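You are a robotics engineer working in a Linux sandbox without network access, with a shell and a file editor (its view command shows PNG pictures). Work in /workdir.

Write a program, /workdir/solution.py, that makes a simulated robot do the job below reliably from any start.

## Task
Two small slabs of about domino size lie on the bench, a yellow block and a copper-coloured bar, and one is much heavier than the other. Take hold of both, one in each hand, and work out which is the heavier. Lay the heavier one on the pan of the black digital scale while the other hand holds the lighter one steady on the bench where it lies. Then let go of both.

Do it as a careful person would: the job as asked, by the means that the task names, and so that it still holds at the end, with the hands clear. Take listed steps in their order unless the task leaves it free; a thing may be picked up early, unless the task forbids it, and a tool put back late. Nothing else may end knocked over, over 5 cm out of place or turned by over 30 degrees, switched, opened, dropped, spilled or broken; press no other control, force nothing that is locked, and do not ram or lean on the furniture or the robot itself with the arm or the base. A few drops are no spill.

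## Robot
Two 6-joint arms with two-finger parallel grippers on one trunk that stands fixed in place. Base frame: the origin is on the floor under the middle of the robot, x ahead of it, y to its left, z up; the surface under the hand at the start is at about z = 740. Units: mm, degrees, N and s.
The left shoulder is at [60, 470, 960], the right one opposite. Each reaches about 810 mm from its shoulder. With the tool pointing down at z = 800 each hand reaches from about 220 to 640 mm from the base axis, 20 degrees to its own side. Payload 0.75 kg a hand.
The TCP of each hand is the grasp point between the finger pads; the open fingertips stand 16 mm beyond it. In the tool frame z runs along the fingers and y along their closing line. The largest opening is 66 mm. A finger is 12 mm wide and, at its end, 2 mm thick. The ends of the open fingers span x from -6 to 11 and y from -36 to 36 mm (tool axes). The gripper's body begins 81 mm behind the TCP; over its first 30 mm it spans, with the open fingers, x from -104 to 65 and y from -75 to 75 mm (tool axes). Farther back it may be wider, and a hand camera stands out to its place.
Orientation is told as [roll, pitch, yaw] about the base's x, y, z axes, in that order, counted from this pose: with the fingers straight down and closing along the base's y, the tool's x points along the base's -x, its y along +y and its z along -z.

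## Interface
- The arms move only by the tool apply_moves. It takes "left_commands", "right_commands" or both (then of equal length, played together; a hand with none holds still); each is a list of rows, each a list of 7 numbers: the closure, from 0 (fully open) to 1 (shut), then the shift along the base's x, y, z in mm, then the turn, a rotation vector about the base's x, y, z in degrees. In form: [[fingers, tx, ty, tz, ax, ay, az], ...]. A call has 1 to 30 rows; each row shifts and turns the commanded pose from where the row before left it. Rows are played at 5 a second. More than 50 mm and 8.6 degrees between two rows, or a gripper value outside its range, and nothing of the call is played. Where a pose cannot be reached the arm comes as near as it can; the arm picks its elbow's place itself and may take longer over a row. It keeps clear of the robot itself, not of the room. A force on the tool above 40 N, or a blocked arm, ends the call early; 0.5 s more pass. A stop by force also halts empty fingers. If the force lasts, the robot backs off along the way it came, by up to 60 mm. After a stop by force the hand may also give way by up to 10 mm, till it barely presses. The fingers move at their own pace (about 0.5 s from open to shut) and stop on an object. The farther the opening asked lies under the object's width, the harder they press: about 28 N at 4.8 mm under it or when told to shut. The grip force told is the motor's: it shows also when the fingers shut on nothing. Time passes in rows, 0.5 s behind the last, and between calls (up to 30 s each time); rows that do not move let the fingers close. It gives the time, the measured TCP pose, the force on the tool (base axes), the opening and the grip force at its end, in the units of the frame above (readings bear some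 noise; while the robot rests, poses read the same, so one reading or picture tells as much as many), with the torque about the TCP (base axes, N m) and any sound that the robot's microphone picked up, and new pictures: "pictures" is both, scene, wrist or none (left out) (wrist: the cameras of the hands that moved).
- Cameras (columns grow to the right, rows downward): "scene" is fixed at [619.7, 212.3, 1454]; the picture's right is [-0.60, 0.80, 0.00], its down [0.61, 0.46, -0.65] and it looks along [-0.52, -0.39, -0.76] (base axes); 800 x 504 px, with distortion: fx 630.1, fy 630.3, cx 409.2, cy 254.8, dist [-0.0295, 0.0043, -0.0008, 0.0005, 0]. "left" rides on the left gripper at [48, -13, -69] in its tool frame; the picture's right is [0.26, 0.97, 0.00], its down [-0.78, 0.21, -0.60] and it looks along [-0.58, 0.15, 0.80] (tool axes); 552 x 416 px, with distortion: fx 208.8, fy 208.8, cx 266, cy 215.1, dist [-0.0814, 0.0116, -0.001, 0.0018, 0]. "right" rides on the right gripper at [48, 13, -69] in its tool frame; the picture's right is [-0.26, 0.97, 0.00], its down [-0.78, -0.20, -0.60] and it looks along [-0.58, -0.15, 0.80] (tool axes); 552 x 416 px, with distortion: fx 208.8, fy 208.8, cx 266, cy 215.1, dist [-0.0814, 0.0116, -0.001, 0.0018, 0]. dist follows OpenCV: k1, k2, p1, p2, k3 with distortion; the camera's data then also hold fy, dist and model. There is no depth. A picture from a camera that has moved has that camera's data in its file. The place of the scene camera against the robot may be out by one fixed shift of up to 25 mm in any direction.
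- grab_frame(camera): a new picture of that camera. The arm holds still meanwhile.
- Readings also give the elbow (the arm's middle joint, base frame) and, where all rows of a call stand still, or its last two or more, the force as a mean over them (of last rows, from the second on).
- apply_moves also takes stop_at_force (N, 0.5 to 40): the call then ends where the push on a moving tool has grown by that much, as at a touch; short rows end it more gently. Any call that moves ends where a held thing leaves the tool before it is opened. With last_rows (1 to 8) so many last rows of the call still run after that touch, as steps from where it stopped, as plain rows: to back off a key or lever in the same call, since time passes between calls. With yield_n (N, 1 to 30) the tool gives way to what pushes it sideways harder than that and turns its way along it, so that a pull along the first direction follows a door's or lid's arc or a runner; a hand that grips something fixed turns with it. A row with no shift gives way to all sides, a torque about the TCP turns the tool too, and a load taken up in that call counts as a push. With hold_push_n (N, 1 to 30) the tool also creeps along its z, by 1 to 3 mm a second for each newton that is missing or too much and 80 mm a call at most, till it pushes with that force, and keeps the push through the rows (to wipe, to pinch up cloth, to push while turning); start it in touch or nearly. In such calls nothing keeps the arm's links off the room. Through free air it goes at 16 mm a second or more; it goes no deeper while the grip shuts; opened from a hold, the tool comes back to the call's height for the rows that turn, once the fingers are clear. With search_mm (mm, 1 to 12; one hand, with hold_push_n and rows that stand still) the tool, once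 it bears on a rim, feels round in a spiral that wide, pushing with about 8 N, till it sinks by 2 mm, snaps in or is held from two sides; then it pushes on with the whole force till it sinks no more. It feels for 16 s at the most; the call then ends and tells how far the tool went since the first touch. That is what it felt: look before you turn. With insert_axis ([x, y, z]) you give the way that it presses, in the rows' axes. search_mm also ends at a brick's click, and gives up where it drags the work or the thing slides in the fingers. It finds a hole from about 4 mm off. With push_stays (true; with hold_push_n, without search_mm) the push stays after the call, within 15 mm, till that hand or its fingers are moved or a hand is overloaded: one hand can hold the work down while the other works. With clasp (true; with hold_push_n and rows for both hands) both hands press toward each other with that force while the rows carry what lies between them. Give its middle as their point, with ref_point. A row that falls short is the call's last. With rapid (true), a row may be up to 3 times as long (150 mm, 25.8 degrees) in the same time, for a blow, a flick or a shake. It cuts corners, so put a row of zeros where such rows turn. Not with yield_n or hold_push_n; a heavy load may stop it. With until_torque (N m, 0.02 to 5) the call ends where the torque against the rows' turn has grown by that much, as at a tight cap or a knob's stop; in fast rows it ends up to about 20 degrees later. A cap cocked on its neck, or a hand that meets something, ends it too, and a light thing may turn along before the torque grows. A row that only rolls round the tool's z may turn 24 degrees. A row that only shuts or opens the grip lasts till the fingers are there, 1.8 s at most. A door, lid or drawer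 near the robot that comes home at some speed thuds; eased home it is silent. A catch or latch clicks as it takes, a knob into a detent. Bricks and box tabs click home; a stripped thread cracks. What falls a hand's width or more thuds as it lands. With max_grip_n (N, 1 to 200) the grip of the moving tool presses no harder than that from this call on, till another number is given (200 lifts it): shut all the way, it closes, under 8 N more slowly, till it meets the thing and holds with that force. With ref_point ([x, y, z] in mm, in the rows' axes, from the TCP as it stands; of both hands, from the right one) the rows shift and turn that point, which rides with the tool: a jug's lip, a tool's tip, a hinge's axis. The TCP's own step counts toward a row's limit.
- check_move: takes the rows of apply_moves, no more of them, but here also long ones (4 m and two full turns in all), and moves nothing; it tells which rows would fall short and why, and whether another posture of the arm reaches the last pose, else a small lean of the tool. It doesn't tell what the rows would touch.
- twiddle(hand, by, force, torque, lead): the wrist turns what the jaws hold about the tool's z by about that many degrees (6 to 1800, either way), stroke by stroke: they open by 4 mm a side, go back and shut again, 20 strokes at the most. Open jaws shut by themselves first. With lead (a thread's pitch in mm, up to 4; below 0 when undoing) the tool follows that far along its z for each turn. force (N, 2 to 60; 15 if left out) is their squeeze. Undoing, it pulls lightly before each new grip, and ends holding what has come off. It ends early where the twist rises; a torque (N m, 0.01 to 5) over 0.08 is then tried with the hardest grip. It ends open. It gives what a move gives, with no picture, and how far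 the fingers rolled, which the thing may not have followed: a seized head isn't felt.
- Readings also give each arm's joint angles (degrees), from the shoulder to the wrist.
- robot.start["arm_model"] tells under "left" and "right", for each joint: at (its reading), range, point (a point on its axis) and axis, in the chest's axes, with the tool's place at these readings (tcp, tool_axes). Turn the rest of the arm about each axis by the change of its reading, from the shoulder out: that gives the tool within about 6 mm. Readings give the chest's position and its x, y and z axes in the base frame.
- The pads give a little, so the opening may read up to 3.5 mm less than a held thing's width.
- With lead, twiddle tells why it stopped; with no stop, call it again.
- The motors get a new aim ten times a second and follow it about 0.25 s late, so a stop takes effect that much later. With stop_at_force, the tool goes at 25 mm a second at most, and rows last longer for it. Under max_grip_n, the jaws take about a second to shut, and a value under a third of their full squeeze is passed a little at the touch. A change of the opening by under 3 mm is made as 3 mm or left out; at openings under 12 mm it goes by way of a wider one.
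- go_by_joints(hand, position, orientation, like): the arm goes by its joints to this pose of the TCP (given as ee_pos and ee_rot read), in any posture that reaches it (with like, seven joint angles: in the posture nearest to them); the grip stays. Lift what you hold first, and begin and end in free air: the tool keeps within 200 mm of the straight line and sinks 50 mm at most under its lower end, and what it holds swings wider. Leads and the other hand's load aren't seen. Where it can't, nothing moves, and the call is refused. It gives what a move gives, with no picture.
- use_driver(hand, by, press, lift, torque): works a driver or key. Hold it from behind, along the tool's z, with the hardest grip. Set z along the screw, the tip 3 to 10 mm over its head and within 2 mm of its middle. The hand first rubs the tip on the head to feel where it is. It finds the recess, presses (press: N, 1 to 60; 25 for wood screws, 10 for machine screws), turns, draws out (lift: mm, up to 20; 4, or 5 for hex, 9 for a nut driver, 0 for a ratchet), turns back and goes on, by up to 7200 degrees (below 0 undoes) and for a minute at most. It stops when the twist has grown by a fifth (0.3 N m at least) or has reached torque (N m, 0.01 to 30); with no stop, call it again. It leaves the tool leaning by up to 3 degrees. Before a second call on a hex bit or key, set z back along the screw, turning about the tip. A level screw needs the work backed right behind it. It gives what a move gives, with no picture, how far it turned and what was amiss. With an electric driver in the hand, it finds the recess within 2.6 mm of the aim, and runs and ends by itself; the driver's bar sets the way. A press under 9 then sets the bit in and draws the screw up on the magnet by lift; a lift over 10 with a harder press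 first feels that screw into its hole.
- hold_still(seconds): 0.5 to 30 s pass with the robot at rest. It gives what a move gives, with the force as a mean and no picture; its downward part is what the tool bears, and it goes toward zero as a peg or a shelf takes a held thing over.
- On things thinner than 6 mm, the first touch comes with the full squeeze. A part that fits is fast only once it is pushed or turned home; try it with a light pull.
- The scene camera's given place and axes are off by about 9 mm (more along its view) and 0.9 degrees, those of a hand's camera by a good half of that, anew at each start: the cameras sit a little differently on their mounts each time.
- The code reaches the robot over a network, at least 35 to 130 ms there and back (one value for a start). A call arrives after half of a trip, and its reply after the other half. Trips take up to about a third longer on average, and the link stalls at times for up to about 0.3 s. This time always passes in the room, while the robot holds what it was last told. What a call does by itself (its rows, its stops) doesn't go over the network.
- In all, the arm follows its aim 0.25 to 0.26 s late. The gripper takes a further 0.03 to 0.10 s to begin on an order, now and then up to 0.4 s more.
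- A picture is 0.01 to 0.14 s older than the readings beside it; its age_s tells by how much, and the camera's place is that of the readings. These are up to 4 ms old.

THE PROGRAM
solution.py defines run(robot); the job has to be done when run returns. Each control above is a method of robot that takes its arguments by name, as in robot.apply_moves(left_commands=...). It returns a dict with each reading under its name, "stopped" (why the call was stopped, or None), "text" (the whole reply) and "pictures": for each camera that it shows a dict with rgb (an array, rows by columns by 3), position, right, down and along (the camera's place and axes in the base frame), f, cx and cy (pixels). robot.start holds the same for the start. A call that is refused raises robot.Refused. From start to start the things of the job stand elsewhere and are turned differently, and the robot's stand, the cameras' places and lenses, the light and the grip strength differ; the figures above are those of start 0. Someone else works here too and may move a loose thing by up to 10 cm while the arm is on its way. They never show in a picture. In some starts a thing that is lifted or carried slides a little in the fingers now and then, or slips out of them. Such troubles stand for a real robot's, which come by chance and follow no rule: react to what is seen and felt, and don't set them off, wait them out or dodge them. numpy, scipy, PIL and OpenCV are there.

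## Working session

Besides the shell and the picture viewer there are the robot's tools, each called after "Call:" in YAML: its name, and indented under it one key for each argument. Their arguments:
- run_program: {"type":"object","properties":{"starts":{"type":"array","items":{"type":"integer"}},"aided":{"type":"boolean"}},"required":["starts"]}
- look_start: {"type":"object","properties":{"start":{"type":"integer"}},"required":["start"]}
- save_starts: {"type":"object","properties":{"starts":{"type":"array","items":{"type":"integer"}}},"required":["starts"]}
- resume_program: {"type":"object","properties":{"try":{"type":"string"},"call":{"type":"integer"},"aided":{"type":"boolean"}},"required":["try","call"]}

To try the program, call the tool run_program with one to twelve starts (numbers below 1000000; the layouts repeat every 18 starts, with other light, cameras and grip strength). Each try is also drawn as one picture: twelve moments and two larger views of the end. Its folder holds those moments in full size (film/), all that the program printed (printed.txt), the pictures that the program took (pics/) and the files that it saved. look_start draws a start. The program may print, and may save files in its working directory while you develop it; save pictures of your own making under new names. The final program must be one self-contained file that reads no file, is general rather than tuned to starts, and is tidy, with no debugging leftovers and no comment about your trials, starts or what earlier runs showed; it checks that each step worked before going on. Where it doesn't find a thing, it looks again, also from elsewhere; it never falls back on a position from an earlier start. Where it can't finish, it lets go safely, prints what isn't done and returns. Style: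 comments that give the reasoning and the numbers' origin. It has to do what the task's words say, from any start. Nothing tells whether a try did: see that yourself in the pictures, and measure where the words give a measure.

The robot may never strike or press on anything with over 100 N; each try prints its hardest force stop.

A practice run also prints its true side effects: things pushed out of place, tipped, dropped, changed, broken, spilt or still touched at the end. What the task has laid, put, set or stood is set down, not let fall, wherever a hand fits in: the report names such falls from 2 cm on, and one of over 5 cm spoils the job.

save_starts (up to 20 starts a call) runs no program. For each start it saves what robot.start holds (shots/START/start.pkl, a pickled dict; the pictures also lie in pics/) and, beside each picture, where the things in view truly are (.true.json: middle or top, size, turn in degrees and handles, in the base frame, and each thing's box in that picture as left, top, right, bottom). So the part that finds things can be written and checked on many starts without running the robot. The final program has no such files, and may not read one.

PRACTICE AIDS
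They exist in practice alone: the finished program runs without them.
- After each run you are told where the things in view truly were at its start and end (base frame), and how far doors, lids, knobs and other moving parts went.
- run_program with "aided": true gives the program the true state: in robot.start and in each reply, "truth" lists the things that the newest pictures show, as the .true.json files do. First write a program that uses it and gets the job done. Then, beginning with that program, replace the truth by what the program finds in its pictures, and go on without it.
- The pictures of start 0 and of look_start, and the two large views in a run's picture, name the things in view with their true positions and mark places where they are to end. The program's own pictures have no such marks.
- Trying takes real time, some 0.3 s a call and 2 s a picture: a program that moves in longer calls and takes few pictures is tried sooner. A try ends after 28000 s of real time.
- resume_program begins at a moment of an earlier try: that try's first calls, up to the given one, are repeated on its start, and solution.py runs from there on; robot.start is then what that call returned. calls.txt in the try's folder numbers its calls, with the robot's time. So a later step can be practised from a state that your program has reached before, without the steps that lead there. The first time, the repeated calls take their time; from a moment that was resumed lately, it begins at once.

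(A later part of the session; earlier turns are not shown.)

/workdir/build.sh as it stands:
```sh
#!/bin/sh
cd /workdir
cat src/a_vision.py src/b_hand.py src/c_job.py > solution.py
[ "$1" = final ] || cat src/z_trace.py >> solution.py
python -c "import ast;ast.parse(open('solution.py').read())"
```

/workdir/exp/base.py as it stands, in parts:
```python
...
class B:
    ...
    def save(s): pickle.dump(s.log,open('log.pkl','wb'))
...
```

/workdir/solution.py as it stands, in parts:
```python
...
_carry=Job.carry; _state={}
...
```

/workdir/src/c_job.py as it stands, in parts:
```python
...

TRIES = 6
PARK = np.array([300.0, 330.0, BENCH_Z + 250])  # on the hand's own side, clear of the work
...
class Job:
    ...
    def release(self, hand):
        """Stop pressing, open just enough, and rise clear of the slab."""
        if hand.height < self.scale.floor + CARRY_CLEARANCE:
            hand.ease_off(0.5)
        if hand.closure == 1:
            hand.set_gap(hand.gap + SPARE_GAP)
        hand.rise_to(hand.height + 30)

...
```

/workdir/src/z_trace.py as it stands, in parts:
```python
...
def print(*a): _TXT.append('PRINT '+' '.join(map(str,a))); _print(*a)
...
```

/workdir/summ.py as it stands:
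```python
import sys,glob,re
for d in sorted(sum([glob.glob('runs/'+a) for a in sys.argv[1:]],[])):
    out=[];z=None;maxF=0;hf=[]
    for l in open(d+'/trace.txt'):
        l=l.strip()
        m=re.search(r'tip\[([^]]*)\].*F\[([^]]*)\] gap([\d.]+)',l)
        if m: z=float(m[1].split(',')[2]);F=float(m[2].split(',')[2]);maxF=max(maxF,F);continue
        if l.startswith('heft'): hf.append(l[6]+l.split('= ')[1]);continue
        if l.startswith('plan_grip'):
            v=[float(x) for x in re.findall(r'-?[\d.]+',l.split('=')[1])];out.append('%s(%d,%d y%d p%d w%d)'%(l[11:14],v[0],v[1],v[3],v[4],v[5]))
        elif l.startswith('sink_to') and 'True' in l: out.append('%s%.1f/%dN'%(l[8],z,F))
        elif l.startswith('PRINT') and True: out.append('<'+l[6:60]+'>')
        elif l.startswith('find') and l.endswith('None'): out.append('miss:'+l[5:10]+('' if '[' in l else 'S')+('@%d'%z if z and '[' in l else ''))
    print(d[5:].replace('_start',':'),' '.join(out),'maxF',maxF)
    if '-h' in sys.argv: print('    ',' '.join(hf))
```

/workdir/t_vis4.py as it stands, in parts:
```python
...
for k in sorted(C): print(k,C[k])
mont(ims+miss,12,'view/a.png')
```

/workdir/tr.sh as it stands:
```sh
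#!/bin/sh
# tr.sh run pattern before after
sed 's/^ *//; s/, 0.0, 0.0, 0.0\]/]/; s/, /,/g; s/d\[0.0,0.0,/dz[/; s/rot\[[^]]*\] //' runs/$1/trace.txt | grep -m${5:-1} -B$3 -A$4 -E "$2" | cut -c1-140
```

```bash
cd /workdir && ./tr.sh 012_start251 "lost what" 5 0 3; ./tr.sh 012_start249 "lost what" 6 0 1; cat > ff.py <<'E'
import pickle,sys,glob
for d in sorted(sum([glob.glob('runs/'+a) for a in sys.argv[1:]],[])):
    L=pickle.load(open(d+'/calls.pkl','rb'))
    for h in('left','right'):
        out=[];prev=None
        for i,(k,kw,rep,_) in enumerate(L):
            if k!='apply_moves' or h+'_commands' not in kw or kw[h+'_commands'][0][0]<1: continue
            g,f=rep[h+'_finger_gap'],rep[h+'_finger_force']
            if prev is None or abs(g-prev[0])>.5 or abs(f-prev[1])>4: out.append('#%d %.1f/%.0fN'%(i+1,g,f))
            prev=g,f
        if len(out)>1: print(d[5:],h,' '.join(out))
E
python ff.py '010*' '012*'
```

```text
find(scale,v,[329.1,-47.1,0.0],120) = [329.1,-48.2,-0.5]
follow_scale() = False
#239 t244.1 r n2 g1.00 dz[32.6] -> tip[396.6,-237.3,759.4] F[1.3,1.9,-9.3] gap12.9 
#240 t244.9 r n1 g1.00 dz[16.7] -> tip[395.8,-237.2,775.1] F[0.0,0.4,-10.7] gap13.9 
#241 t245.9 r n1 g1.00 dz[-7.6] -> tip[396.0,-236.7,776.0] F[0.1,0.8,0.5] gap0.0 stopped in row 1 (right hand): the held thing left the tool
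PRINT copper bar: the right hand lost what it held
--
#298 t295.9 grab_frame {'camera': 'scene'}
find(scale,v,[328.9,-47.8,0.1],120) = [329.1,-48.4,0.3]
follow_scale() = False
#299 t297.2 r n2 g1.00 dz[33.6] -> tip[377.9,-242.4,760.5] F[-1.6,-1.4,-10.0] gap12.9 
#300 t298.8 r n1 g1.00 dz[16.0] -> tip[377.6,-241.7,778.6] F[0.5,0.4,-0.2] gap0.0 stopped in row 1 (right hand): the held thing left the too
PRINT copper bar: the right hand lost what it held
--
#464 t447.6 grab_frame {'camera': 'scene'}
find(scale,v,[329.0,-47.0,-0.8],120) = [328.8,-47.9,1.3]
follow_scale() = False
#465 t448.9 r n2 g1.00 dz[34.5] -> tip[425.3,-182.4,753.8] F[-4.7,-2.2,-9.3] gap14.2 
#466 t450.1 r n1 g1.00 dz[20.7] -> tip[426.1,-182.0,759.7] F[6.6,4.8,0.9] gap0.0 stopped in row 1 (right hand): the held thing left the tool
PRINT copper bar: the right hand lost what it held
find(bar,v,[496.0,-165.4,4.1],45.00) = [496.9,-164.4,3.7]
#256 t248.2 r n3 g1.00 dz[0.0] -> tip[496.8,-163.0,745.2] F[-10.0,-8.7,4.5] gap12.9 
take(,bar) = None
follow_scale() = False
#257 t249.2 r n2 g1.00 dz[32.7] -> tip[490.0,-168.7,752.7] F[-0.1,0.4,-9.0] gap12.9 
#258 t250.8 r n2 g1.00 dz[25.2] -> tip[491.0,-168.3,779.1] F[4.7,4.7,0.4] gap0.0 stopped in row 2 (right hand): the held thing left the tool
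PRINT copper bar: the right hand lost what it held
010_start207 right #89 13.0/29N #172 0.0/23N #253 12.9/29N
010_start209 right #81 12.9/33N #153 0.0/26N #225 12.9/33N
010_start222 right #81 12.9/26N #263 14.1/0N #264 0.0/21N #322 12.9/26N
010_start226 right #75 13.1/20N #144 0.0/16N #219 13.1/21N
012_start241 right #71 12.9/33N #191 0.0/26N #304 6.9/33N
012_start245 right #77 13.0/33N #217 0.0/26N #319 13.0/33N
012_start247 right #116 13.0/28N #230 0.0/22N #301 7.0/28N
012_start248 right #149 49.0/25N #259 0.0/18N #394 49.0/25N
012_start249 right #74 12.9/29N #195 0.0/22N #256 12.9/29N #258 0.0/23N #320 12.9/30N
012_start250 right #82 12.9/33N #236 0.0/26N #337 12.9/33N
012_start251 right #97 12.9/33N #240 13.9/1N #241 0.0/26N #297 12.9/33N #300 0.0/23N #356 12.9/33N #364 13.9/0N #366 0.0/26N #463 12.9/33N #465 14.2/0N #466 0.0/26N #529 12.9/33N
012_start252 right #78 13.0/24N #200 0.0/20N #317 7.0/25N
```

```bash
cd /workdir && sed -i 's/^TRIES = 6$/TRIES = 10/' src/c_job.py && cat > src/z_misc.py <<'E'


# ---- development test of the rare branches (not part of the final program)
_weigh=Job.weigh; _lay=Job.lay; _carry=Job.carry; _state={}
def _mode(self): return 'swap' if self.block.size and self.robot.start['pictures']['scene']['position'][2]*10//1%2 else 'lost'
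def _w(self,slab):
    _weigh(self,slab)
    if _mode(self)=='swap' and slab is self.block: slab.weights[-1]+=1.2
def _l(self,slab):
    if _mode(self)=='lost' and not _state.get('shifted'):
        _state['shifted']=True; print('TEST false scale place')
        self.scale.place=self.scale.place-[self.scale.place[0]-125,120,0]; self.scale_in_scene=None
    return _lay(self,slab)
def _c(self,hand,goal):
    _carry(self,hand,goal)
    if _mode(self)=='lost' and self.scale.place[0]>200 and not _state.get('opened'):
        _state['opened']=True; print('TEST lighter let go'); self.release(self.lighter.hand)
Job.weigh=_w; Job.lay=_l; Job.carry=_c
E
./build.sh && cat src/z_misc.py >> solution.py
```

```text
(no output)
```

Call:
run_program:
  starts: [253,254,255,256,257,261,265]

```text
start 253: the program ran to its end; ended at 635 s after 641 calls; force stops 0; side effects: beeswax was pushed out of place; picture: runs/013_start253/film.png
truly, at the start (base frame, mm): beeswax block middle [243.0, 238.0, 747.0], turned 45.0 degrees; copper ingot middle [246.0, -234.0, 744.0], turned 3.0 degrees; kitchen scale pan top [408.0, 35.0, 758.0], turned -90.0 degrees; kitchen scale tare button middle [304.0, -20.0, 759.0], slid to -0.0 (shut 0.0, open 2.0); kitchen scale middle [390.0, 35.0, 749.0], turned -90.0 degrees; desk lamp middle [609.0, 525.0, 968.0], turned 90.0 degrees; long plastic wrapper middle [605.0, -213.0, 743.0], its own corners [[644.0, -363.0, 746.0], [588.0, -60.0, 740.0], [563.0, -64.0, 742.0], [619.0, -366.0, 740.0]], 100% lying open; water bottle middle [588.0, -393.0, 899.0], turned 90.0 degrees; brass filigree ornament middle [647.0, -190.0, 749.0], turned 82.0 degrees; red and yellow snack bag middle [663.0, -31.0, 753.0]; steel parts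 cup middle [720.0, 355.0, 758.0], turned 90.0 degrees
truly, at the end (base frame, mm): beeswax block middle [408.0, 31.0, 765.0], turned 112.0 degrees; copper ingot middle [267.0, -176.0, 744.0], turned 0.0 degrees; kitchen scale pan top [408.0, 35.0, 758.0], turned -90.0 degrees; lid middle [588.0, -393.0, 1053.0], turned 90.0 degrees; water bottle middle [588.0, -393.0, 899.0], turned 90.0 degrees; desk lamp middle [609.0, 525.0, 968.0], turned 90.0 degrees; kitchen scale tare button middle [304.0, -20.0, 759.0], slid to -0.0 (shut 0.0, open 2.0); kitchen scale middle [390.0, 35.0, 749.0], turned -90.0 degrees; long plastic wrapper middle [605.0, -213.0, 743.0], its own corners [[644.0, -363.0, 746.0], [588.0, -60.0, 740.0], [563.0, -64.0, 742.0], [619.0, -366.0, 740.0]], 100% lying open
truly, parts that move: kitchen scale tare button slides from 0 (shut) to 2 (open) mm: -0 at the start, -0 to -0 on the way, -0 at the end
copper bar: it is no longer seen where it lay
yellow block: the fingers did not meet the surface (z = 746)
yellow block: the fingers did not meet the surface (z = 742)
hefted: copper bar 0.48 N, yellow block 1.67 N
hefted: copper bar 0.62 N, yellow block 1.18 N
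done: the yellow block lies on the scale
calls 641 t 634.7

start 254: the program ran to its end; ended at 499 s after 536 calls; force stops 0; side effects: beeswax was pushed out of place; picture: runs/013_start254/film.png
truly, at the start (base frame, mm): beeswax block middle [315.0, 163.0, 747.0], turned 71.0 degrees; copper ingot middle [406.0, -228.0, 744.0], turned 2.0 degrees; kitchen scale pan top [433.0, -100.0, 758.0], turned -90.0 degrees; kitchen scale tare button middle [329.0, -155.0, 759.0], slid to -0.0 (shut 0.0, open 2.0); kitchen scale middle [415.0, -100.0, 749.0], turned -90.0 degrees; desk lamp middle [634.0, 390.0, 968.0], turned 90.0 degrees; water bottle middle [688.0, -493.0, 899.0], turned 90.0 degrees; long plastic wrapper middle [705.0, -313.0, 743.0], its own corners [[744.0, -463.0, 746.0], [688.0, -160.0, 740.0], [663.0, -164.0, 742.0], [719.0, -466.0, 740.0]], 100% lying open; brass filigree ornament middle [747.0, -290.0, 749.0], turned 82.0 degrees; steel parts cup middle [745.0, 220.0, 758.0], turned 90.0 degrees; red and yellow snack bag middle [763.0, -131.0, 753.0]; flat file middle [778.0, -436.0, 748.0], turned 90.0 degrees
truly, at the end (base frame, mm): beeswax block middle [409.0, -77.0, 765.0], turned 126.0 degrees; copper ingot middle [435.0, -260.0, 744.0], turned -9.0 degrees; kitchen scale pan top [433.0, -100.0, 758.0], turned -90.0 degrees; kitchen scale tare button middle [329.0, -155.0, 759.0], slid to -0.0 (shut 0.0, open 2.0); desk lamp middle [634.0, 390.0, 968.0], turned 90.0 degrees; kitchen scale middle [415.0, -100.0, 749.0], turned -90.0 degrees; lid middle [688.0, -493.0, 1053.0], turned 90.0 degrees; water bottle middle [688.0, -493.0, 899.0], turned 90.0 degrees
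truly, parts that move: kitchen scale tare button slides from 0 (shut) to 2 (open) mm: -0 at the start, -0 to -0 on the way, -0 at the end; desk lamp switch slides from 0 (shut) to 2 (open) mm: -0 at the start, -0 to -0 on the way, -0 at the end
hefted: copper bar 0.61 N, yellow block 1.07 N
hefted: copper bar 0.66 N, yellow block 1.35 N
done: the yellow block lies on the scale
calls 536 t 498.9

start 255: the program ran to its end; ended at 595 s after 628 calls; force stops 0; side effects: beeswax was pushed out of place; picture: runs/013_start255/film.png
truly, at the start (base frame, mm): beeswax block middle [353.0, 304.0, 747.0], turned 68.0 degrees; copper ingot middle [372.0, -92.0, 744.0], turned 163.0 degrees; kitchen scale pan top [458.0, 31.0, 758.0], turned -90.0 degrees; kitchen scale tare button middle [354.0, -24.0, 759.0], slid to -0.0 (shut 0.0, open 2.0); kitchen scale middle [440.0, 31.0, 749.0], turned -90.0 degrees; desk lamp middle [659.0, 521.0, 968.0], turned 90.0 degrees; desk lamp switch middle [587.0, 568.0, 762.0], slid to -0.0 (shut 0.0, open 2.0); steel parts cup middle [770.0, 351.0, 758.0], turned 90.0 degrees; long plastic wrapper middle [655.0, -213.0, 743.0], its own corners [[694.0, -362.0, 746.0], [638.0, -59.0, 740.0], [613.0, -63.0, 742.0], [670.0, -366.0, 740.0]], 100% lying open; red and yellow snack bag middle [713.0, -31.0, 753.0]; brass filigree ornament middle [697.0, -190.0, 749.0], turned 82.0 degrees
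truly, at the end (base frame, mm): beeswax block middle [459.0, 26.0, 765.0], turned 120.0 degrees; copper ingot middle [316.0, -89.0, 744.0], turned 156.0 degrees; kitchen scale pan top [458.0, 31.0, 758.0], turned -90.0 degrees; lid middle [638.0, -393.0, 1053.0], turned 90.0 degrees; water bottle middle [638.0, -393.0, 899.0], turned 90.0 degrees; desk lamp middle [659.0, 521.0, 968.0], turned 90.0 degrees; kitchen scale tare button middle [354.0, -24.0, 759.0], slid to -0.0 (shut 0.0, open 2.0); kitchen scale middle [440.0, 31.0, 749.0], turned -90.0 degrees; desk lamp switch middle [587.0, 568.0, 762.0], slid to -0.0 (shut 0.0, open 2.0)
truly, parts that move: kitchen scale tare button slides from 0 (shut) to 2 (open) mm: -0 at the start, -0 to -0 on the way, -0 at the end; desk lamp switch slides from 0 (shut) to 2 (open) mm: -0 at the start, -0 to -0 on the way, -0 at the end
copper bar: the right hand lost what it held
hefted: copper bar 0.58 N, yellow block 1.47 N
hefted: copper bar 0.44 N, yellow block 1.47 N
done: the yellow block lies on the scale
calls 628 t 594.6

start 256: the program ran to its end; ended at 531 s after 562 calls; force stops 0; side effects: beeswax was pushed out of place; picture: runs/013_start256/film.png
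truly, at the start (base frame, mm): beeswax block middle [405.0, 246.0, 747.0], turned 109.0 degrees; copper ingot middle [310.0, -253.0, 744.0], turned -78.0 degrees; kitchen scale pan top [488.0, -50.0, 758.0], turned -90.0 degrees; kitchen scale tare button middle [384.0, -105.0, 759.0], slid to -0.0 (shut 0.0, open 2.0); kitchen scale middle [470.0, -50.0, 749.0], turned -90.0 degrees; desk lamp middle [689.0, 440.0, 968.0], turned 90.0 degrees
truly, at the end (base frame, mm): beeswax block middle [463.0, -31.0, 765.0], turned 131.0 degrees; copper ingot middle [302.0, -258.0, 744.0], turned -79.0 degrees; kitchen scale pan top [488.0, -50.0, 758.0], turned -90.0 degrees; kitchen scale tare button middle [384.0, -105.0, 759.0], slid to -0.0 (shut 0.0, open 2.0); desk lamp middle [689.0, 440.0, 968.0], turned 90.0 degrees; kitchen scale middle [470.0, -50.0, 749.0], turned -90.0 degrees; lid middle [738.0, -443.0, 1053.0], turned 90.0 degrees
truly, parts that move: kitchen scale tare button slides from 0 (shut) to 2 (open) mm: -0 at the start, -0 to -0 on the way, -0 at the end; desk lamp switch slides from 0 (shut) to 2 (open) mm: -0 at the start, -0 to -0 on the way, -0 at the end
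copper bar: the right hand lost what it held
hefted: copper bar 0.65 N, yellow block 1.15 N
hefted: copper bar 0.86 N, yellow block 1.25 N
done: the yellow block lies on the scale
calls 562 t 531.0

start 257: the program ran to its end; ended at 838 s after 952 calls; force stops 0; side effects: beeswax was pushed out of place; picture: runs/013_start257/film.png
truly, at the start (base frame, mm): beeswax block middle [358.0, 94.0, 747.0], turned 88.0 degrees; copper ingot middle [297.0, -305.0, 744.0], turned 61.0 degrees; kitchen scale pan top [408.0, -153.0, 758.0], turned -90.0 degrees; lid middle [588.0, -393.0, 1053.0], turned 90.0 degrees; water bottle middle [588.0, -393.0, 899.0], turned 90.0 degrees; kitchen scale middle [390.0, -153.0, 749.0], turned -90.0 degrees; kitchen scale tare button middle [304.0, -208.0, 759.0], slid to -0.0 (shut 0.0, open 2.0); long plastic wrapper middle [605.0, -213.0, 743.0], its own corners [[644.0, -363.0, 746.0], [588.0, -60.0, 740.0], [563.0, -64.0, 742.0], [619.0, -366.0, 740.0]], 100% lying open; flat file middle [678.0, -336.0, 748.0], turned 90.0 degrees; brass filigree ornament middle [647.0, -190.0, 749.0], turned 82.0 degrees; part stripped red wire middle [744.0, -386.0, 742.0], turned 90.0 degrees; soldering tweezers leaf middle [698.0, -593.0, 745.0], turned to -0.0 degrees (shut 0.0, open 2.0); soldering tweezers middle [706.0, -605.0, 741.0], turned 90.0 degrees
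truly, at the end (base frame, mm): beeswax block middle [369.0, -120.0, 765.0], turned 119.0 degrees; copper ingot middle [294.0, -305.0, 744.0], turned 60.0 degrees; kitchen scale pan top [408.0, -153.0, 758.0], turned -90.0 degrees; kitchen scale tare button middle [304.0, -208.0, 759.0], slid to -0.0 (shut 0.0, open 2.0); lid middle [588.0, -393.0, 1053.0], turned 90.0 degrees; desk lamp middle [609.0, 337.0, 968.0], turned 90.0 degrees; water bottle middle [588.0, -393.0, 899.0], turned 90.0 degrees; kitchen scale middle [390.0, -153.0, 749.0], turned -90.0 degrees; long plastic wrapper middle [605.0, -213.0, 743.0], its own corners [[644.0, -363.0, 746.0], [588.0, -60.0, 740.0], [563.0, -64.0, 742.0], [619.0, -366.0, 740.0]], 100% lying open
truly, parts that move: kitchen scale tare button slides from 0 (shut) to 2 (open) mm: -0 at the start, -0 to -0 on the way, -0 at the end; soldering tweezers leaf turns from 0 (shut) to 2 (open) degrees: -0 at the start, -0 to -0 on the way, -0 at the end; desk lamp switch slides from 0 (shut) to 2 (open) mm: -0 at the start, -0 to -0 on the way, -0 at the end
hefted: copper bar 0.55 N, yellow block 1.51 N
hefted: copper bar 0.55 N, yellow block 1.60 N
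yellow block: it is no longer seen where it lay
yellow block: it is no longer seen where it lay
yellow block: it is no longer seen where it lay
yellow block: it is no longer seen where it lay
yellow block: it is no longer seen where it lay
yellow block: it is no longer seen where it lay
yellow block: it is no longer seen where it lay
yellow block: it is no longer seen where it lay
yellow block: it is no longer seen where it lay
done: the yellow block lies on the scale
calls 952 t 837.5

start 261: the program ran to its end; ended at 353 s after 330 calls; force stops 0; side effects: ingot on the floor; ingot was dropped, not set down; picture: runs/013_start261/film.png
truly, at the start (base frame, mm): beeswax block middle [460.0, 216.0, 747.0], turned 54.0 degrees; copper ingot middle [334.0, -89.0, 744.0], turned -33.0 degrees; kitchen scale pan top [508.0, 46.0, 758.0], turned -90.0 degrees; kitchen scale tare button middle [404.0, -9.0, 759.0], slid to -0.0 (shut 0.0, open 2.0); kitchen scale middle [490.0, 46.0, 749.0], turned -90.0 degrees; lid middle [688.0, -393.0, 1053.0], turned 90.0 degrees
truly, at the end (base frame, mm): beeswax block middle [365.0, 226.0, 747.0], turned 49.0 degrees; kitchen scale pan top [508.0, 46.0, 758.0], turned -90.0 degrees; lid middle [688.0, -393.0, 1053.0], turned 90.0 degrees; water bottle middle [688.0, -393.0, 899.0], turned 90.0 degrees; kitchen scale tare button middle [404.0, -9.0, 759.0], slid to -0.0 (shut 0.0, open 2.0); kitchen scale middle [490.0, 46.0, 749.0], turned -90.0 degrees; desk lamp middle [709.0, 536.0, 968.0], turned 90.0 degrees
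truly, parts that move: kitchen scale tare button slides from 0 (shut) to 2 (open) mm: -0 at the start, -0 to -0 on the way, -0 at the end; soldering tweezers leaf turns from 0 (shut) to 2 (open) degrees: -0 at the start, -0 to -0 on the way, -0 at the end
hefted: copper bar 0.56 N, yellow block 0.03 N
TEST false scale place
copper bar: the pan is not felt under it
the copper bar was not found
not done: lay the heavier on the scale; let go of the lighter
calls 330 t 352.8

start 265: the program ran to its end; ended at 436 s after 445 calls; force stops 0; side effects: none; picture: runs/013_start265/film.png
truly, at the start (base frame, mm): beeswax block middle [430.0, 243.0, 747.0], turned -41.0 degrees; copper ingot middle [467.0, -184.0, 744.0], turned -77.0 degrees; kitchen scale pan top [459.0, 0.0, 758.0], turned -90.0 degrees; kitchen scale tare button middle [355.0, -55.0, 759.0], slid to -0.0 (shut 0.0, open 2.0); kitchen scale middle [441.0, 0.0, 749.0], turned -90.0 degrees
truly, at the end (base frame, mm): beeswax block middle [430.0, 242.0, 747.0], turned -42.0 degrees; copper ingot middle [460.0, -22.0, 762.0], turned -128.0 degrees; kitchen scale pan top [459.0, 0.0, 758.0], turned -90.0 degrees; kitchen scale tare button middle [355.0, -55.0, 759.0], slid to -0.0 (shut 0.0, open 2.0); desk lamp middle [660.0, 490.0, 968.0], turned 90.0 degrees; desk lamp switch middle [588.0, 537.0, 762.0], slid to -0.0 (shut 0.0, open 2.0); kitchen scale middle [441.0, 0.0, 749.0], turned -90.0 degrees
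truly, parts that move: kitchen scale tare button slides from 0 (shut) to 2 (open) mm: -0 at the start, -0 to -0 on the way, -0 at the end; desk lamp switch slides from 0 (shut) to 2 (open) mm: -0 at the start, -0 to -0 on the way, -0 at the end
hefted: copper bar 0.90 N, yellow block 0.24 N
TEST false scale place
copper bar: the pan is not felt under it
TEST lighter let go
done: the copper bar lies on the scale
calls 445 t 436.0
```

```bash
cd /workdir && python summ.py '013*' | cut -c1-700; grep -n "find(bar" runs/013_start254/trace.txt | cut -c1-100 | head -8; ./tr.sh 013_start253 "did not meet" 42 0 1 | cut -c1-110
```

```text
013:253 bar(243,-229 y181 p25 w14) miss:bar,v@770 <copper bar: it is no longer seen where it lay> bar(266,-165 y176 p20 w14) R743.0/12N blo(246,219 y47 p0 w24) <yellow block: the fingers did not meet the surface (z > blo(246,220 y-42 p0 w39) <yellow block: the fingers did not meet the surface (z > blo(245,219 y-132 p20 w24) L741.2/19N <hefted: copper bar 0.48 N, yellow block 1.67 N> L742.2/18N R744.2/10N bar(266,-167 y179 p20 w14) R742.9/12N blo(244,219 y-132 p20 w24) L741.0/17N <hefted: copper bar 0.62 N, yellow block 1.18 N> L742.0/14N R744.0/10N miss:scale@923 blo(243,220 y-131 p25 w24) L740.8/18N miss:scale@774 L770.4/12N miss:scale@917 <done: the yellow block lies on the scale> maxF 19.
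013:254 bar(403,-221 y-2 p10 w14) R741.9/16N blo(318,169 y-113 p0 w24) L739.9/14N <hefted: copper bar 0.61 N, yellow block 1.07 N> L741.0/13N R742.7/14N bar(432,-258 y-12 p15 w14) R742.4/13N blo(317,169 y-113 p0 w24) L740.1/12N <hefted: copper bar 0.66 N, yellow block 1.35 N> L741.4/14N R744.0/12N blo(318,169 y-113 p25 w24) L743.6/12N miss:scale@777 L761.5/12N <done: the yellow block lies on the scale> maxF 16.9
013:255 bar(366,-87 y-21 p20 w14) R739.5/12N blo(352,310 y-116 p0 w24) L739.7/20N <copper bar: the right hand lost what it held> bar(309,-85 y-29 p20 w14) R739.4/13N <hefted: copper bar 0.58 N, yellow block 1.47 N> L740.6/15N R740.3/12N bar(310,-83 y-30 p20 w14) R739.2/13N blo(350,311 y-116 p0 w24) L740.2/19N <hefted: copper bar 0.44 N, yellow block 1.47 N> L741.9/16N R741.1/11N miss:scale@924 blo(349,310 y-118 p15 w24) L741.7/17N miss:scale@775 L760.3/10N miss:scale@918 <done: the yellow block lies on the scale> maxF 20.3
013:256 bar(316,-240 y97 p20 w14) R741.2/19N blo(409,239 y-73 p0 w24) L740.1/12N <copper bar: the right hand lost what it held> bar(310,-245 y97 p20 w14) R741.1/22N <hefted: copper bar 0.65 N, yellow block 1.15 N> L741.7/13N R742.6/14N bar(309,-244 y96 p20 w14) R740.8/23N blo(409,240 y-73 p0 w24) L739.8/14N <hefted: copper bar 0.86 N, yellow block 1.25 N> L740.0/13N R742.6/14N blo(410,240 y-74 p25 w24) L743.3/14N L764.2/12N <done: the yellow block lies on the scale> maxF 23.3
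013:257 bar(304,-300 y62 p0 w14) R740.0/18N blo(352,104 y-90 p0 w24) L743.4/12N <hefted: copper bar 0.55 N, yellow block 1.51 N> L743.1/12N R741.7/15N bar(302,-303 y61 p0 w14) R739.9/24N blo(351,106 y-90 p0 w24) L743.4/12N <hefted: copper bar 0.55 N, yellow block 1.60 N> L743.4/11N R741.8/16N blo(349,106 y-93 p30 w24) miss:block@771 <yellow block: it is no longer seen where it lay> blo(348,106 y-93 p30 w24) L749.2/12N miss:block@751 <yellow block: it is no longer seen where it lay> blo(349,107 y-2 p30 w39) L743.8/15N miss:block@745 <yellow block: it is no longer seen where it lay> blo(349,106 y-92 p30 w24) L749.9/13N miss:block@751 <yellow block: it is no longer seen where it lay> blo(348,10
013:261 bar(329,-80 y145 p25 w14) R746.1/13N blo(465,223 y44 p0 w24) L740.7/17N <hefted: copper bar 0.56 N, yellow block 0.03 N> L742.4/13N <TEST false scale place> <copper bar: the pan is not felt under it> R725.1/20N miss:scale@921 miss:bar,v@925 miss:bar,vS miss:bar,v@916 miss:bar,v@918 miss:bar,v@916 miss:bar,v@919 miss:bar,v@915 miss:bar,v@915 miss:bar,v@918 miss:bar,v@919 miss:bar,v@914 miss:bar,v@925 miss:bar,v@910 miss:bar,v@923 miss:bar,v@918 miss:bar,v@918 miss:bar,v@916 miss:bar,v@918 miss:bar,v@916 miss:bar,v@910 miss:bar,v@925 miss:bar,v@918 miss:bar,v@910 miss:bar,v@930 miss:bar,v@910 miss:bar,v@925 miss:bar,v@917 <the copper bar was not found> L742.3/14N maxF 20.3
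013:265 miss:scale@902 bar(471,-171 y-78 p15 w14) R741.6/11N blo(439,240 y-39 p5 w24) L740.8/13N <hefted: copper bar 0.90 N, yellow block 0.24 N> L742.9/12N <TEST false scale place> <copper bar: the pan is not felt under it> R747.5/11N miss:scale@919 miss:scale@913 bar(477,-168 y99 p15 w14) R742.8/11N <TEST lighter let go> blo(438,237 y-39 p5 w24) L740.9/12N L742.2/13N R765.7/10N <done: the copper bar lies on the scale> maxF 13.8
16:  find(bar,v) = [406.4, -229.1, 2.8]
31:  find(bar,v,[406.4, -229.1, 2.8],170) = [403.8, -221.9, -2.5]
40:  find(bar,v,[403.8, -221.9, -2.5],45.00) = [403.2, -222.3, -1.2]
44:  find(bar,v,[403.2, -222.3, -1.2],45.00) = [404.3, -225.1, -0.2]
48:  find(bar,v,[404.3, -225.1, -0.2],45.00) = [425.7, -266.6, 166.9]
99:  find(bar,v,[425.7, -266.6, 166.9],45.00) = [430.3, -273.3, 165.8]
129:  find(bar,v,[430.3, -273.3, 165.8],45.00) = [431.0, -273.0, 165.8]
314:  find(bar,v,[431.0, -273.0, 165.8],170) = [432.0, -258.9, 167.3]
#117 t120.4 l n1 g0.33 dz[-1.6] -> tip[238.9,228.6,747.9] F[0.0,-0.5,6.1] gap44.1 
#118 t121.2 l n1 g0.33 dz[-1.6] -> tip[238.8,228.7,747.8] F[0.7,0.3,6.3] gap44.1 
#119 t122.0 l n1 g0.33 dz[-1.6] -> tip[238.7,228.8,747.7] F[1.0,0.3,6.2] gap44.1 
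#120 t122.8 l n1 g0.33 dz[-1.6] -> tip[238.6,228.9,747.6] F[0.5,0.5,5.8] gap44.1 
#121 t123.6 l n1 g0.33 dz[-1.6] -> tip[238.5,229.0,747.5] F[-0.1,0.6,5.6] gap44.1 
#122 t124.4 l n1 g0.33 dz[-1.6] -> tip[238.5,229.2,747.4] F[0.7,0.6,5.5] gap44.1 
#123 t125.2 l n1 g0.33 dz[-1.6] -> tip[238.4,229.2,747.4] F[0.5,1.1,5.6] gap44.1 
#124 t126.0 l n1 g0.33 dz[-1.6] -> tip[238.3,229.4,747.6] F[-1.1,1.0,5.8] gap44.1 
#125 t126.7 l n1 g0.33 dz[-1.6] -> tip[238.3,229.4,747.5] F[-0.3,0.2,5.4] gap44.1 
#126 t127.5 l n1 g0.33 dz[-1.6] -> tip[238.2,229.5,747.5] F[-0.3,0.8,4.2] gap44.1 
#127 t128.3 l n1 g0.33 dz[-1.6] -> tip[238.2,229.5,747.4] F[-0.2,1.3,4.9] gap44.1 
#128 t129.1 l n1 g0.33 dz[-1.6] -> tip[238.1,229.6,747.3] F[-0.1,2.2,4.9] gap44.1 
#129 t129.9 l n1 g0.33 dz[-1.6] -> tip[238.1,229.6,747.3] F[0.0,0.8,4.3] gap44.1 
#130 t130.7 l n1 g0.33 dz[-1.6] -> tip[238.0,229.7,747.2] F[-1.3,1.7,4.6] gap44.1 
#131 t131.5 l n1 g0.33 dz[-1.6] -> tip[237.9,229.7,747.2] F[-0.6,1.2,4.8] gap44.1 
#132 t132.3 l n1 g0.33 dz[-1.6] -> tip[237.9,229.7,747.1] F[0.3,1.7,5.1] gap44.1 
#133 t133.1 l n1 g0.33 dz[-1.6] -> tip[237.8,229.8,747.1] F[-0.2,1.6,4.0] gap44.1 
#134 t133.9 l n1 g0.33 dz[-1.6] -> tip[237.9,229.7,746.5] F[-0.6,0.5,4.8] gap44.1 
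#135 t134.7 l n1 g0.33 dz[-1.6] -> tip[237.9,229.7,746.4] F[-1.3,1.0,4.3] gap44.1 
#136 t135.4 l n1 g0.33 dz[-1.6] -> tip[237.8,229.8,746.4] F[-0.1,1.4,3.7] gap44.1 
#137 t136.2 l n1 g0.33 dz[-1.6] -> tip[237.8,229.8,746.4] F[-1.1,0.6,3.8] gap44.1 
#138 t137.0 l n1 g0.33 dz[-1.6] -> tip[237.8,229.8,746.3] F[-1.2,2.0,3.3] gap44.1 
#139 t137.8 l n1 g0.33 dz[-1.6] -> tip[237.8,229.9,746.3] F[-0.6,1.1,3.8] gap44.1 
#140 t138.6 l n1 g0.33 dz[-1.6] -> tip[237.7,229.9,746.2] F[-0.4,1.6,3.8] gap44.1 
#141 t139.4 l n1 g0.33 dz[-1.6] -> tip[237.7,229.9,746.2] F[-0.5,1.6,3.3] gap44.1 
#142 t140.2 l n1 g0.33 dz[-1.6] -> tip[237.7,229.9,746.1] F[-0.3,0.9,3.4] gap44.1 
#143 t141.0 l n1 g0.33 dz[-1.6] -> tip[237.7,230.0,746.1] F[-1.0,1.0,2.9] gap44.1 
#144 t141.8 l n1 g0.33 dz[-1.6] -> tip[237.6,230.0,746.1] F[-0.4,1.3,3.5] gap44.1 
#145 t142.6 l n1 g0.33 dz[-1.6] -> tip[237.6,230.0,746.0] F[-1.2,1.8,2.9] gap44.1 
#146 t143.4 l n1 g0.33 dz[-1.6] -> tip[237.6,230.0,746.0] F[-0.4,0.9,4.0] gap44.1 
#147 t144.2 l n1 g0.33 dz[-1.6] -> tip[237.4,230.3,746.1] F[-0.9,1.5,3.5] gap44.1 
#148 t144.9 l n1 g0.33 dz[-1.6] -> tip[237.4,230.4,746.1] F[-0.2,2.5,3.3] gap44.1 
#149 t145.7 l n1 g0.33 dz[-1.6] -> tip[237.4,230.4,746.1] F[-1.1,0.7,3.0] gap44.1 
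#150 t146.6 l n1 g0.33 dz[-1.6] -> tip[237.3,230.4,746.0] F[-0.7,1.2,3.9] gap44.1 
#151 t147.3 l n1 g0.33 dz[-1.6] -> tip[237.3,230.4,746.0] F[-0.7,0.6,2.9] gap44.1 
#152 t148.1 l n1 g0.33 dz[-1.6] -> tip[237.3,230.4,746.0] F[-1.2,1.5,2.3] gap44.1 
#153 t148.9 l n1 g0.33 dz[-1.6] -> tip[237.3,230.4,745.9] F[0.1,0.9,2.4] gap44.1 
#154 t149.7 l n1 g0.33 dz[-1.6] -> tip[237.3,230.5,745.9] F[0.4,1.5,2.8] gap44.1 
#155 t150.5 l n1 g0.33 dz[-1.6] -> tip[237.3,230.5,745.9] F[0.2,1.7,2.6] gap44.1 
#156 t151.3 l n1 g0.33 dz[-1.6] -> tip[237.3,230.5,745.8] F[-0.1,1.3,3.9] gap44.1 
#157 t152.1 l n1 g0.33 dz[-1.6] -> tip[237.2,230.5,745.8] F[-1.0,1.1,2.6] gap44.1 
sink_to(L,725.00) = (False,80.00)
PRINT yellow block: the fingers did not meet the surface (z = 746)
```

```bash
cd /workdir && ./tr.sh 013_start261 "pan is not felt" 3 30 1 | cut -c1-110; ./tr.sh 013_start257 "no longer seen" 12 0 1 | cut -c1-120
```

```text
#207 t206.2 r n1 g1.00 dz[-1.6] -> tip[229.9,-67.3,759.2] F[-1.6,-1.2,5.7] gap13.1 
#208 t207.0 r n1 g1.00 dz[-1.6] -> tip[229.7,-67.2,757.0] F[-1.2,-1.8,5.0] gap13.1 
sink_to(R,757.14) = (False,30.40)
PRINT copper bar: the pan is not felt under it
#209 t207.8 r n1 g1.00 dz[-1.6] -> tip[229.8,-67.1,756.1] F[-0.4,-1.9,5.7] gap13.1 
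#210 t208.6 r n1 g1.00 dz[-1.6] -> tip[229.7,-67.3,754.0] F[-1.4,-1.0,4.4] gap13.1 
#211 t209.3 r n1 g1.00 dz[-1.6] -> tip[229.2,-68.0,752.0] F[-2.3,-4.9,5.2] gap13.1 
#212 t210.1 r n1 g1.00 dz[-1.6] -> tip[229.6,-67.7,750.9] F[-1.1,-2.3,5.4] gap13.1 
#213 t210.9 r n1 g1.00 dz[-1.6] -> tip[229.2,-68.1,749.0] F[-2.2,-4.0,5.5] gap13.1 
#214 t211.7 r n1 g1.00 dz[-1.6] -> tip[229.4,-67.8,748.0] F[-1.6,-3.3,5.8] gap13.1 
#215 t212.5 r n1 g1.00 dz[-1.6] -> tip[229.4,-67.5,747.9] F[-3.0,-4.2,7.0] gap13.1 
#216 t213.3 r n1 g1.00 dz[-1.6] -> tip[229.4,-67.0,746.8] F[-3.9,-6.7,8.8] gap13.1 
#217 t214.1 r n1 g1.00 dz[-1.6] -> tip[229.6,-67.0,746.3] F[-4.7,-6.3,10.5] gap13.1 
#218 t214.8 r n1 g1.00 dz[-1.6] -> tip[229.5,-66.5,744.8] F[-5.9,-7.8,10.5] gap13.3 
#219 t215.6 r n1 g1.00 dz[-1.6] -> tip[229.7,-66.2,742.7] F[-2.5,-6.5,9.9] gap13.3 
#220 t216.4 r n1 g1.00 dz[-1.6] -> tip[229.6,-66.3,741.5] F[-4.1,-5.8,10.2] gap13.1 
#221 t217.2 r n1 g1.00 dz[-1.6] -> tip[229.3,-66.2,740.3] F[-3.8,-6.3,10.4] gap13.3 
#222 t218.0 r n1 g1.00 dz[-1.6] -> tip[229.4,-66.1,738.9] F[-4.1,-5.5,10.9] gap13.3 
#223 t218.8 r n1 g1.00 dz[-1.6] -> tip[229.3,-66.0,736.9] F[-3.8,-4.0,9.7] gap13.3 
#224 t219.6 r n1 g1.00 dz[-1.6] -> tip[228.9,-66.1,734.9] F[-3.5,-4.2,10.6] gap13.3 
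#225 t220.4 r n1 g1.00 dz[-1.6] -> tip[228.6,-66.2,733.1] F[-3.0,-4.0,10.2] gap13.3 
#226 t221.2 r n1 g1.00 dz[-1.6] -> tip[227.9,-66.9,730.4] F[-3.8,-6.9,5.8] gap13.1 
#227 t222.0 r n1 g1.00 dz[-1.6] -> tip[228.0,-67.8,728.4] F[-5.9,-7.8,10.6] gap13.1 
#228 t222.8 r n1 g1.00 dz[-1.6] -> tip[227.5,-66.4,727.9] F[-3.1,-4.4,12.5] gap13.1 
#229 t223.5 r n1 g1.00 dz[-1.6] -> tip[227.3,-65.7,727.1] F[-3.5,-4.8,12.1] gap13.1 
#230 t224.3 r n1 g1.00 dz[-1.6] -> tip[227.0,-65.5,726.8] F[-7.7,-10.0,14.9] gap13.1 
#231 t225.1 r n1 g1.00 dz[-1.6] -> tip[226.6,-64.4,726.4] F[-5.3,-6.6,15.6] gap13.1 
#232 t225.9 r n1 g1.00 dz[-1.4] -> tip[226.2,-64.3,725.6] F[-6.7,-7.8,16.9] gap13.1 
#233 t226.7 r n1 g1.00 dz[-0.8] -> tip[226.1,-64.2,725.4] F[-9.5,-13.0,19.2] gap12.9 
#234 t227.5 r n1 g1.00 dz[-0.8] -> tip[225.9,-63.9,725.1] F[-10.0,-11.4,20.3] gap12.9 
sink_to(R,725.00) = (True,39.81)
#235 t228.3 r n1 g1.00 dz[2.0] -> tip[225.8,-63.9,725.1] F[-5.8,-5.7,14.8] gap12.9 
#236 t229.1 r n1 g1.00 dz[2.0] -> tip[225.8,-63.9,725.1] F[-5.0,-4.1,11.4] gap13.1 
#237 t229.9 r n1 g1.00 dz[2.0] -> tip[225.8,-63.9,725.1] F[-3.7,-0.9,8.7] gap13.1 
#387 t371.9 l n1 g0.00 d[3.2,-1.9,-10.2] -> tip[347.8,106.8,840.2] F[-10.8,8.6,3.4] gap65.9 
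go(L,[349.3,106.6,840.0,-93.3,30.0],10) = None
#388 t371.9 grab_frame {'camera': 'left'}
find(block,v,[349.3,106.6,86.7],45.00) = [357.6,95.8,86.9]
#389 t373.0 l n2 g0.00 d[9.8,-11.0,-45.2] -> tip[358.6,97.3,794.0] F[-9.9,9.3,4.8] gap65.9 
go(L,[357.6,95.8,795.0,-93.1,30.0],6) = None
#390 t373.0 grab_frame {'camera': 'left'}
find(block,v,[357.6,95.8,86.9],45.00) = [360.5,96.5,88.2]
#391 t373.9 l n1 g0.00 d[1.9,-0.8,-24.0] -> tip[360.3,95.7,771.1] F[-10.6,9.7,5.7] gap65.9 
go(L,[360.5,96.5,770.0,-91.8,30.0],4) = None
#392 t373.9 grab_frame {'camera': 'left'}
find(block,v,[360.5,96.5,88.2],45.00) = None
PRINT yellow block: it is no longer seen where it lay
```

```bash
cd /workdir && cat > pic_at.py <<'E'
# pic_at.py run n... : montage of the pictures taken by the grab_frame calls with these trace numbers
import sys,glob,re,pickle
from PIL import Image
d='runs/'+sys.argv[1]
L=pickle.load(open(d+'/calls.pkl','rb'))
grabs=[i+1 for i,x in enumerate(L) if x[0]=='grab_frame']
files=[f for f in sorted(glob.glob(d+'/pics/*.png'),key=lambda f:int(f.split('/')[-1].split('_')[0])) if not f.split('/')[-1].startswith('000_')]
print(len(grabs),len(files))
fs=[files[grabs.index(int(n))] for n in sys.argv[2:]];print(fs)
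ims=[Image.open(f) for f in fs];o=Image.new('RGB',(sum(i.width for i in ims),max(i.height for i in ims)));x=0
for i in ims: o.paste(i,(x,0));x+=i.width
o.save('view/a.png')
E
grep -B1 "find(block.*None" runs/013_start257/trace.txt | grep grab | head -4; python pic_at.py 013_start257 390 392
```

```text
      #392 t373.9 grab_frame {'camera': 'left'}
      #445 t416.5 grab_frame {'camera': 'left'}
      #504 t464.2 grab_frame {'camera': 'left'}
      #557 t507.6 grab_frame {'camera': 'left'}
118 118
['runs/013_start257/pics/428_left.png', 'runs/013_start257/pics/430_left.png']
```

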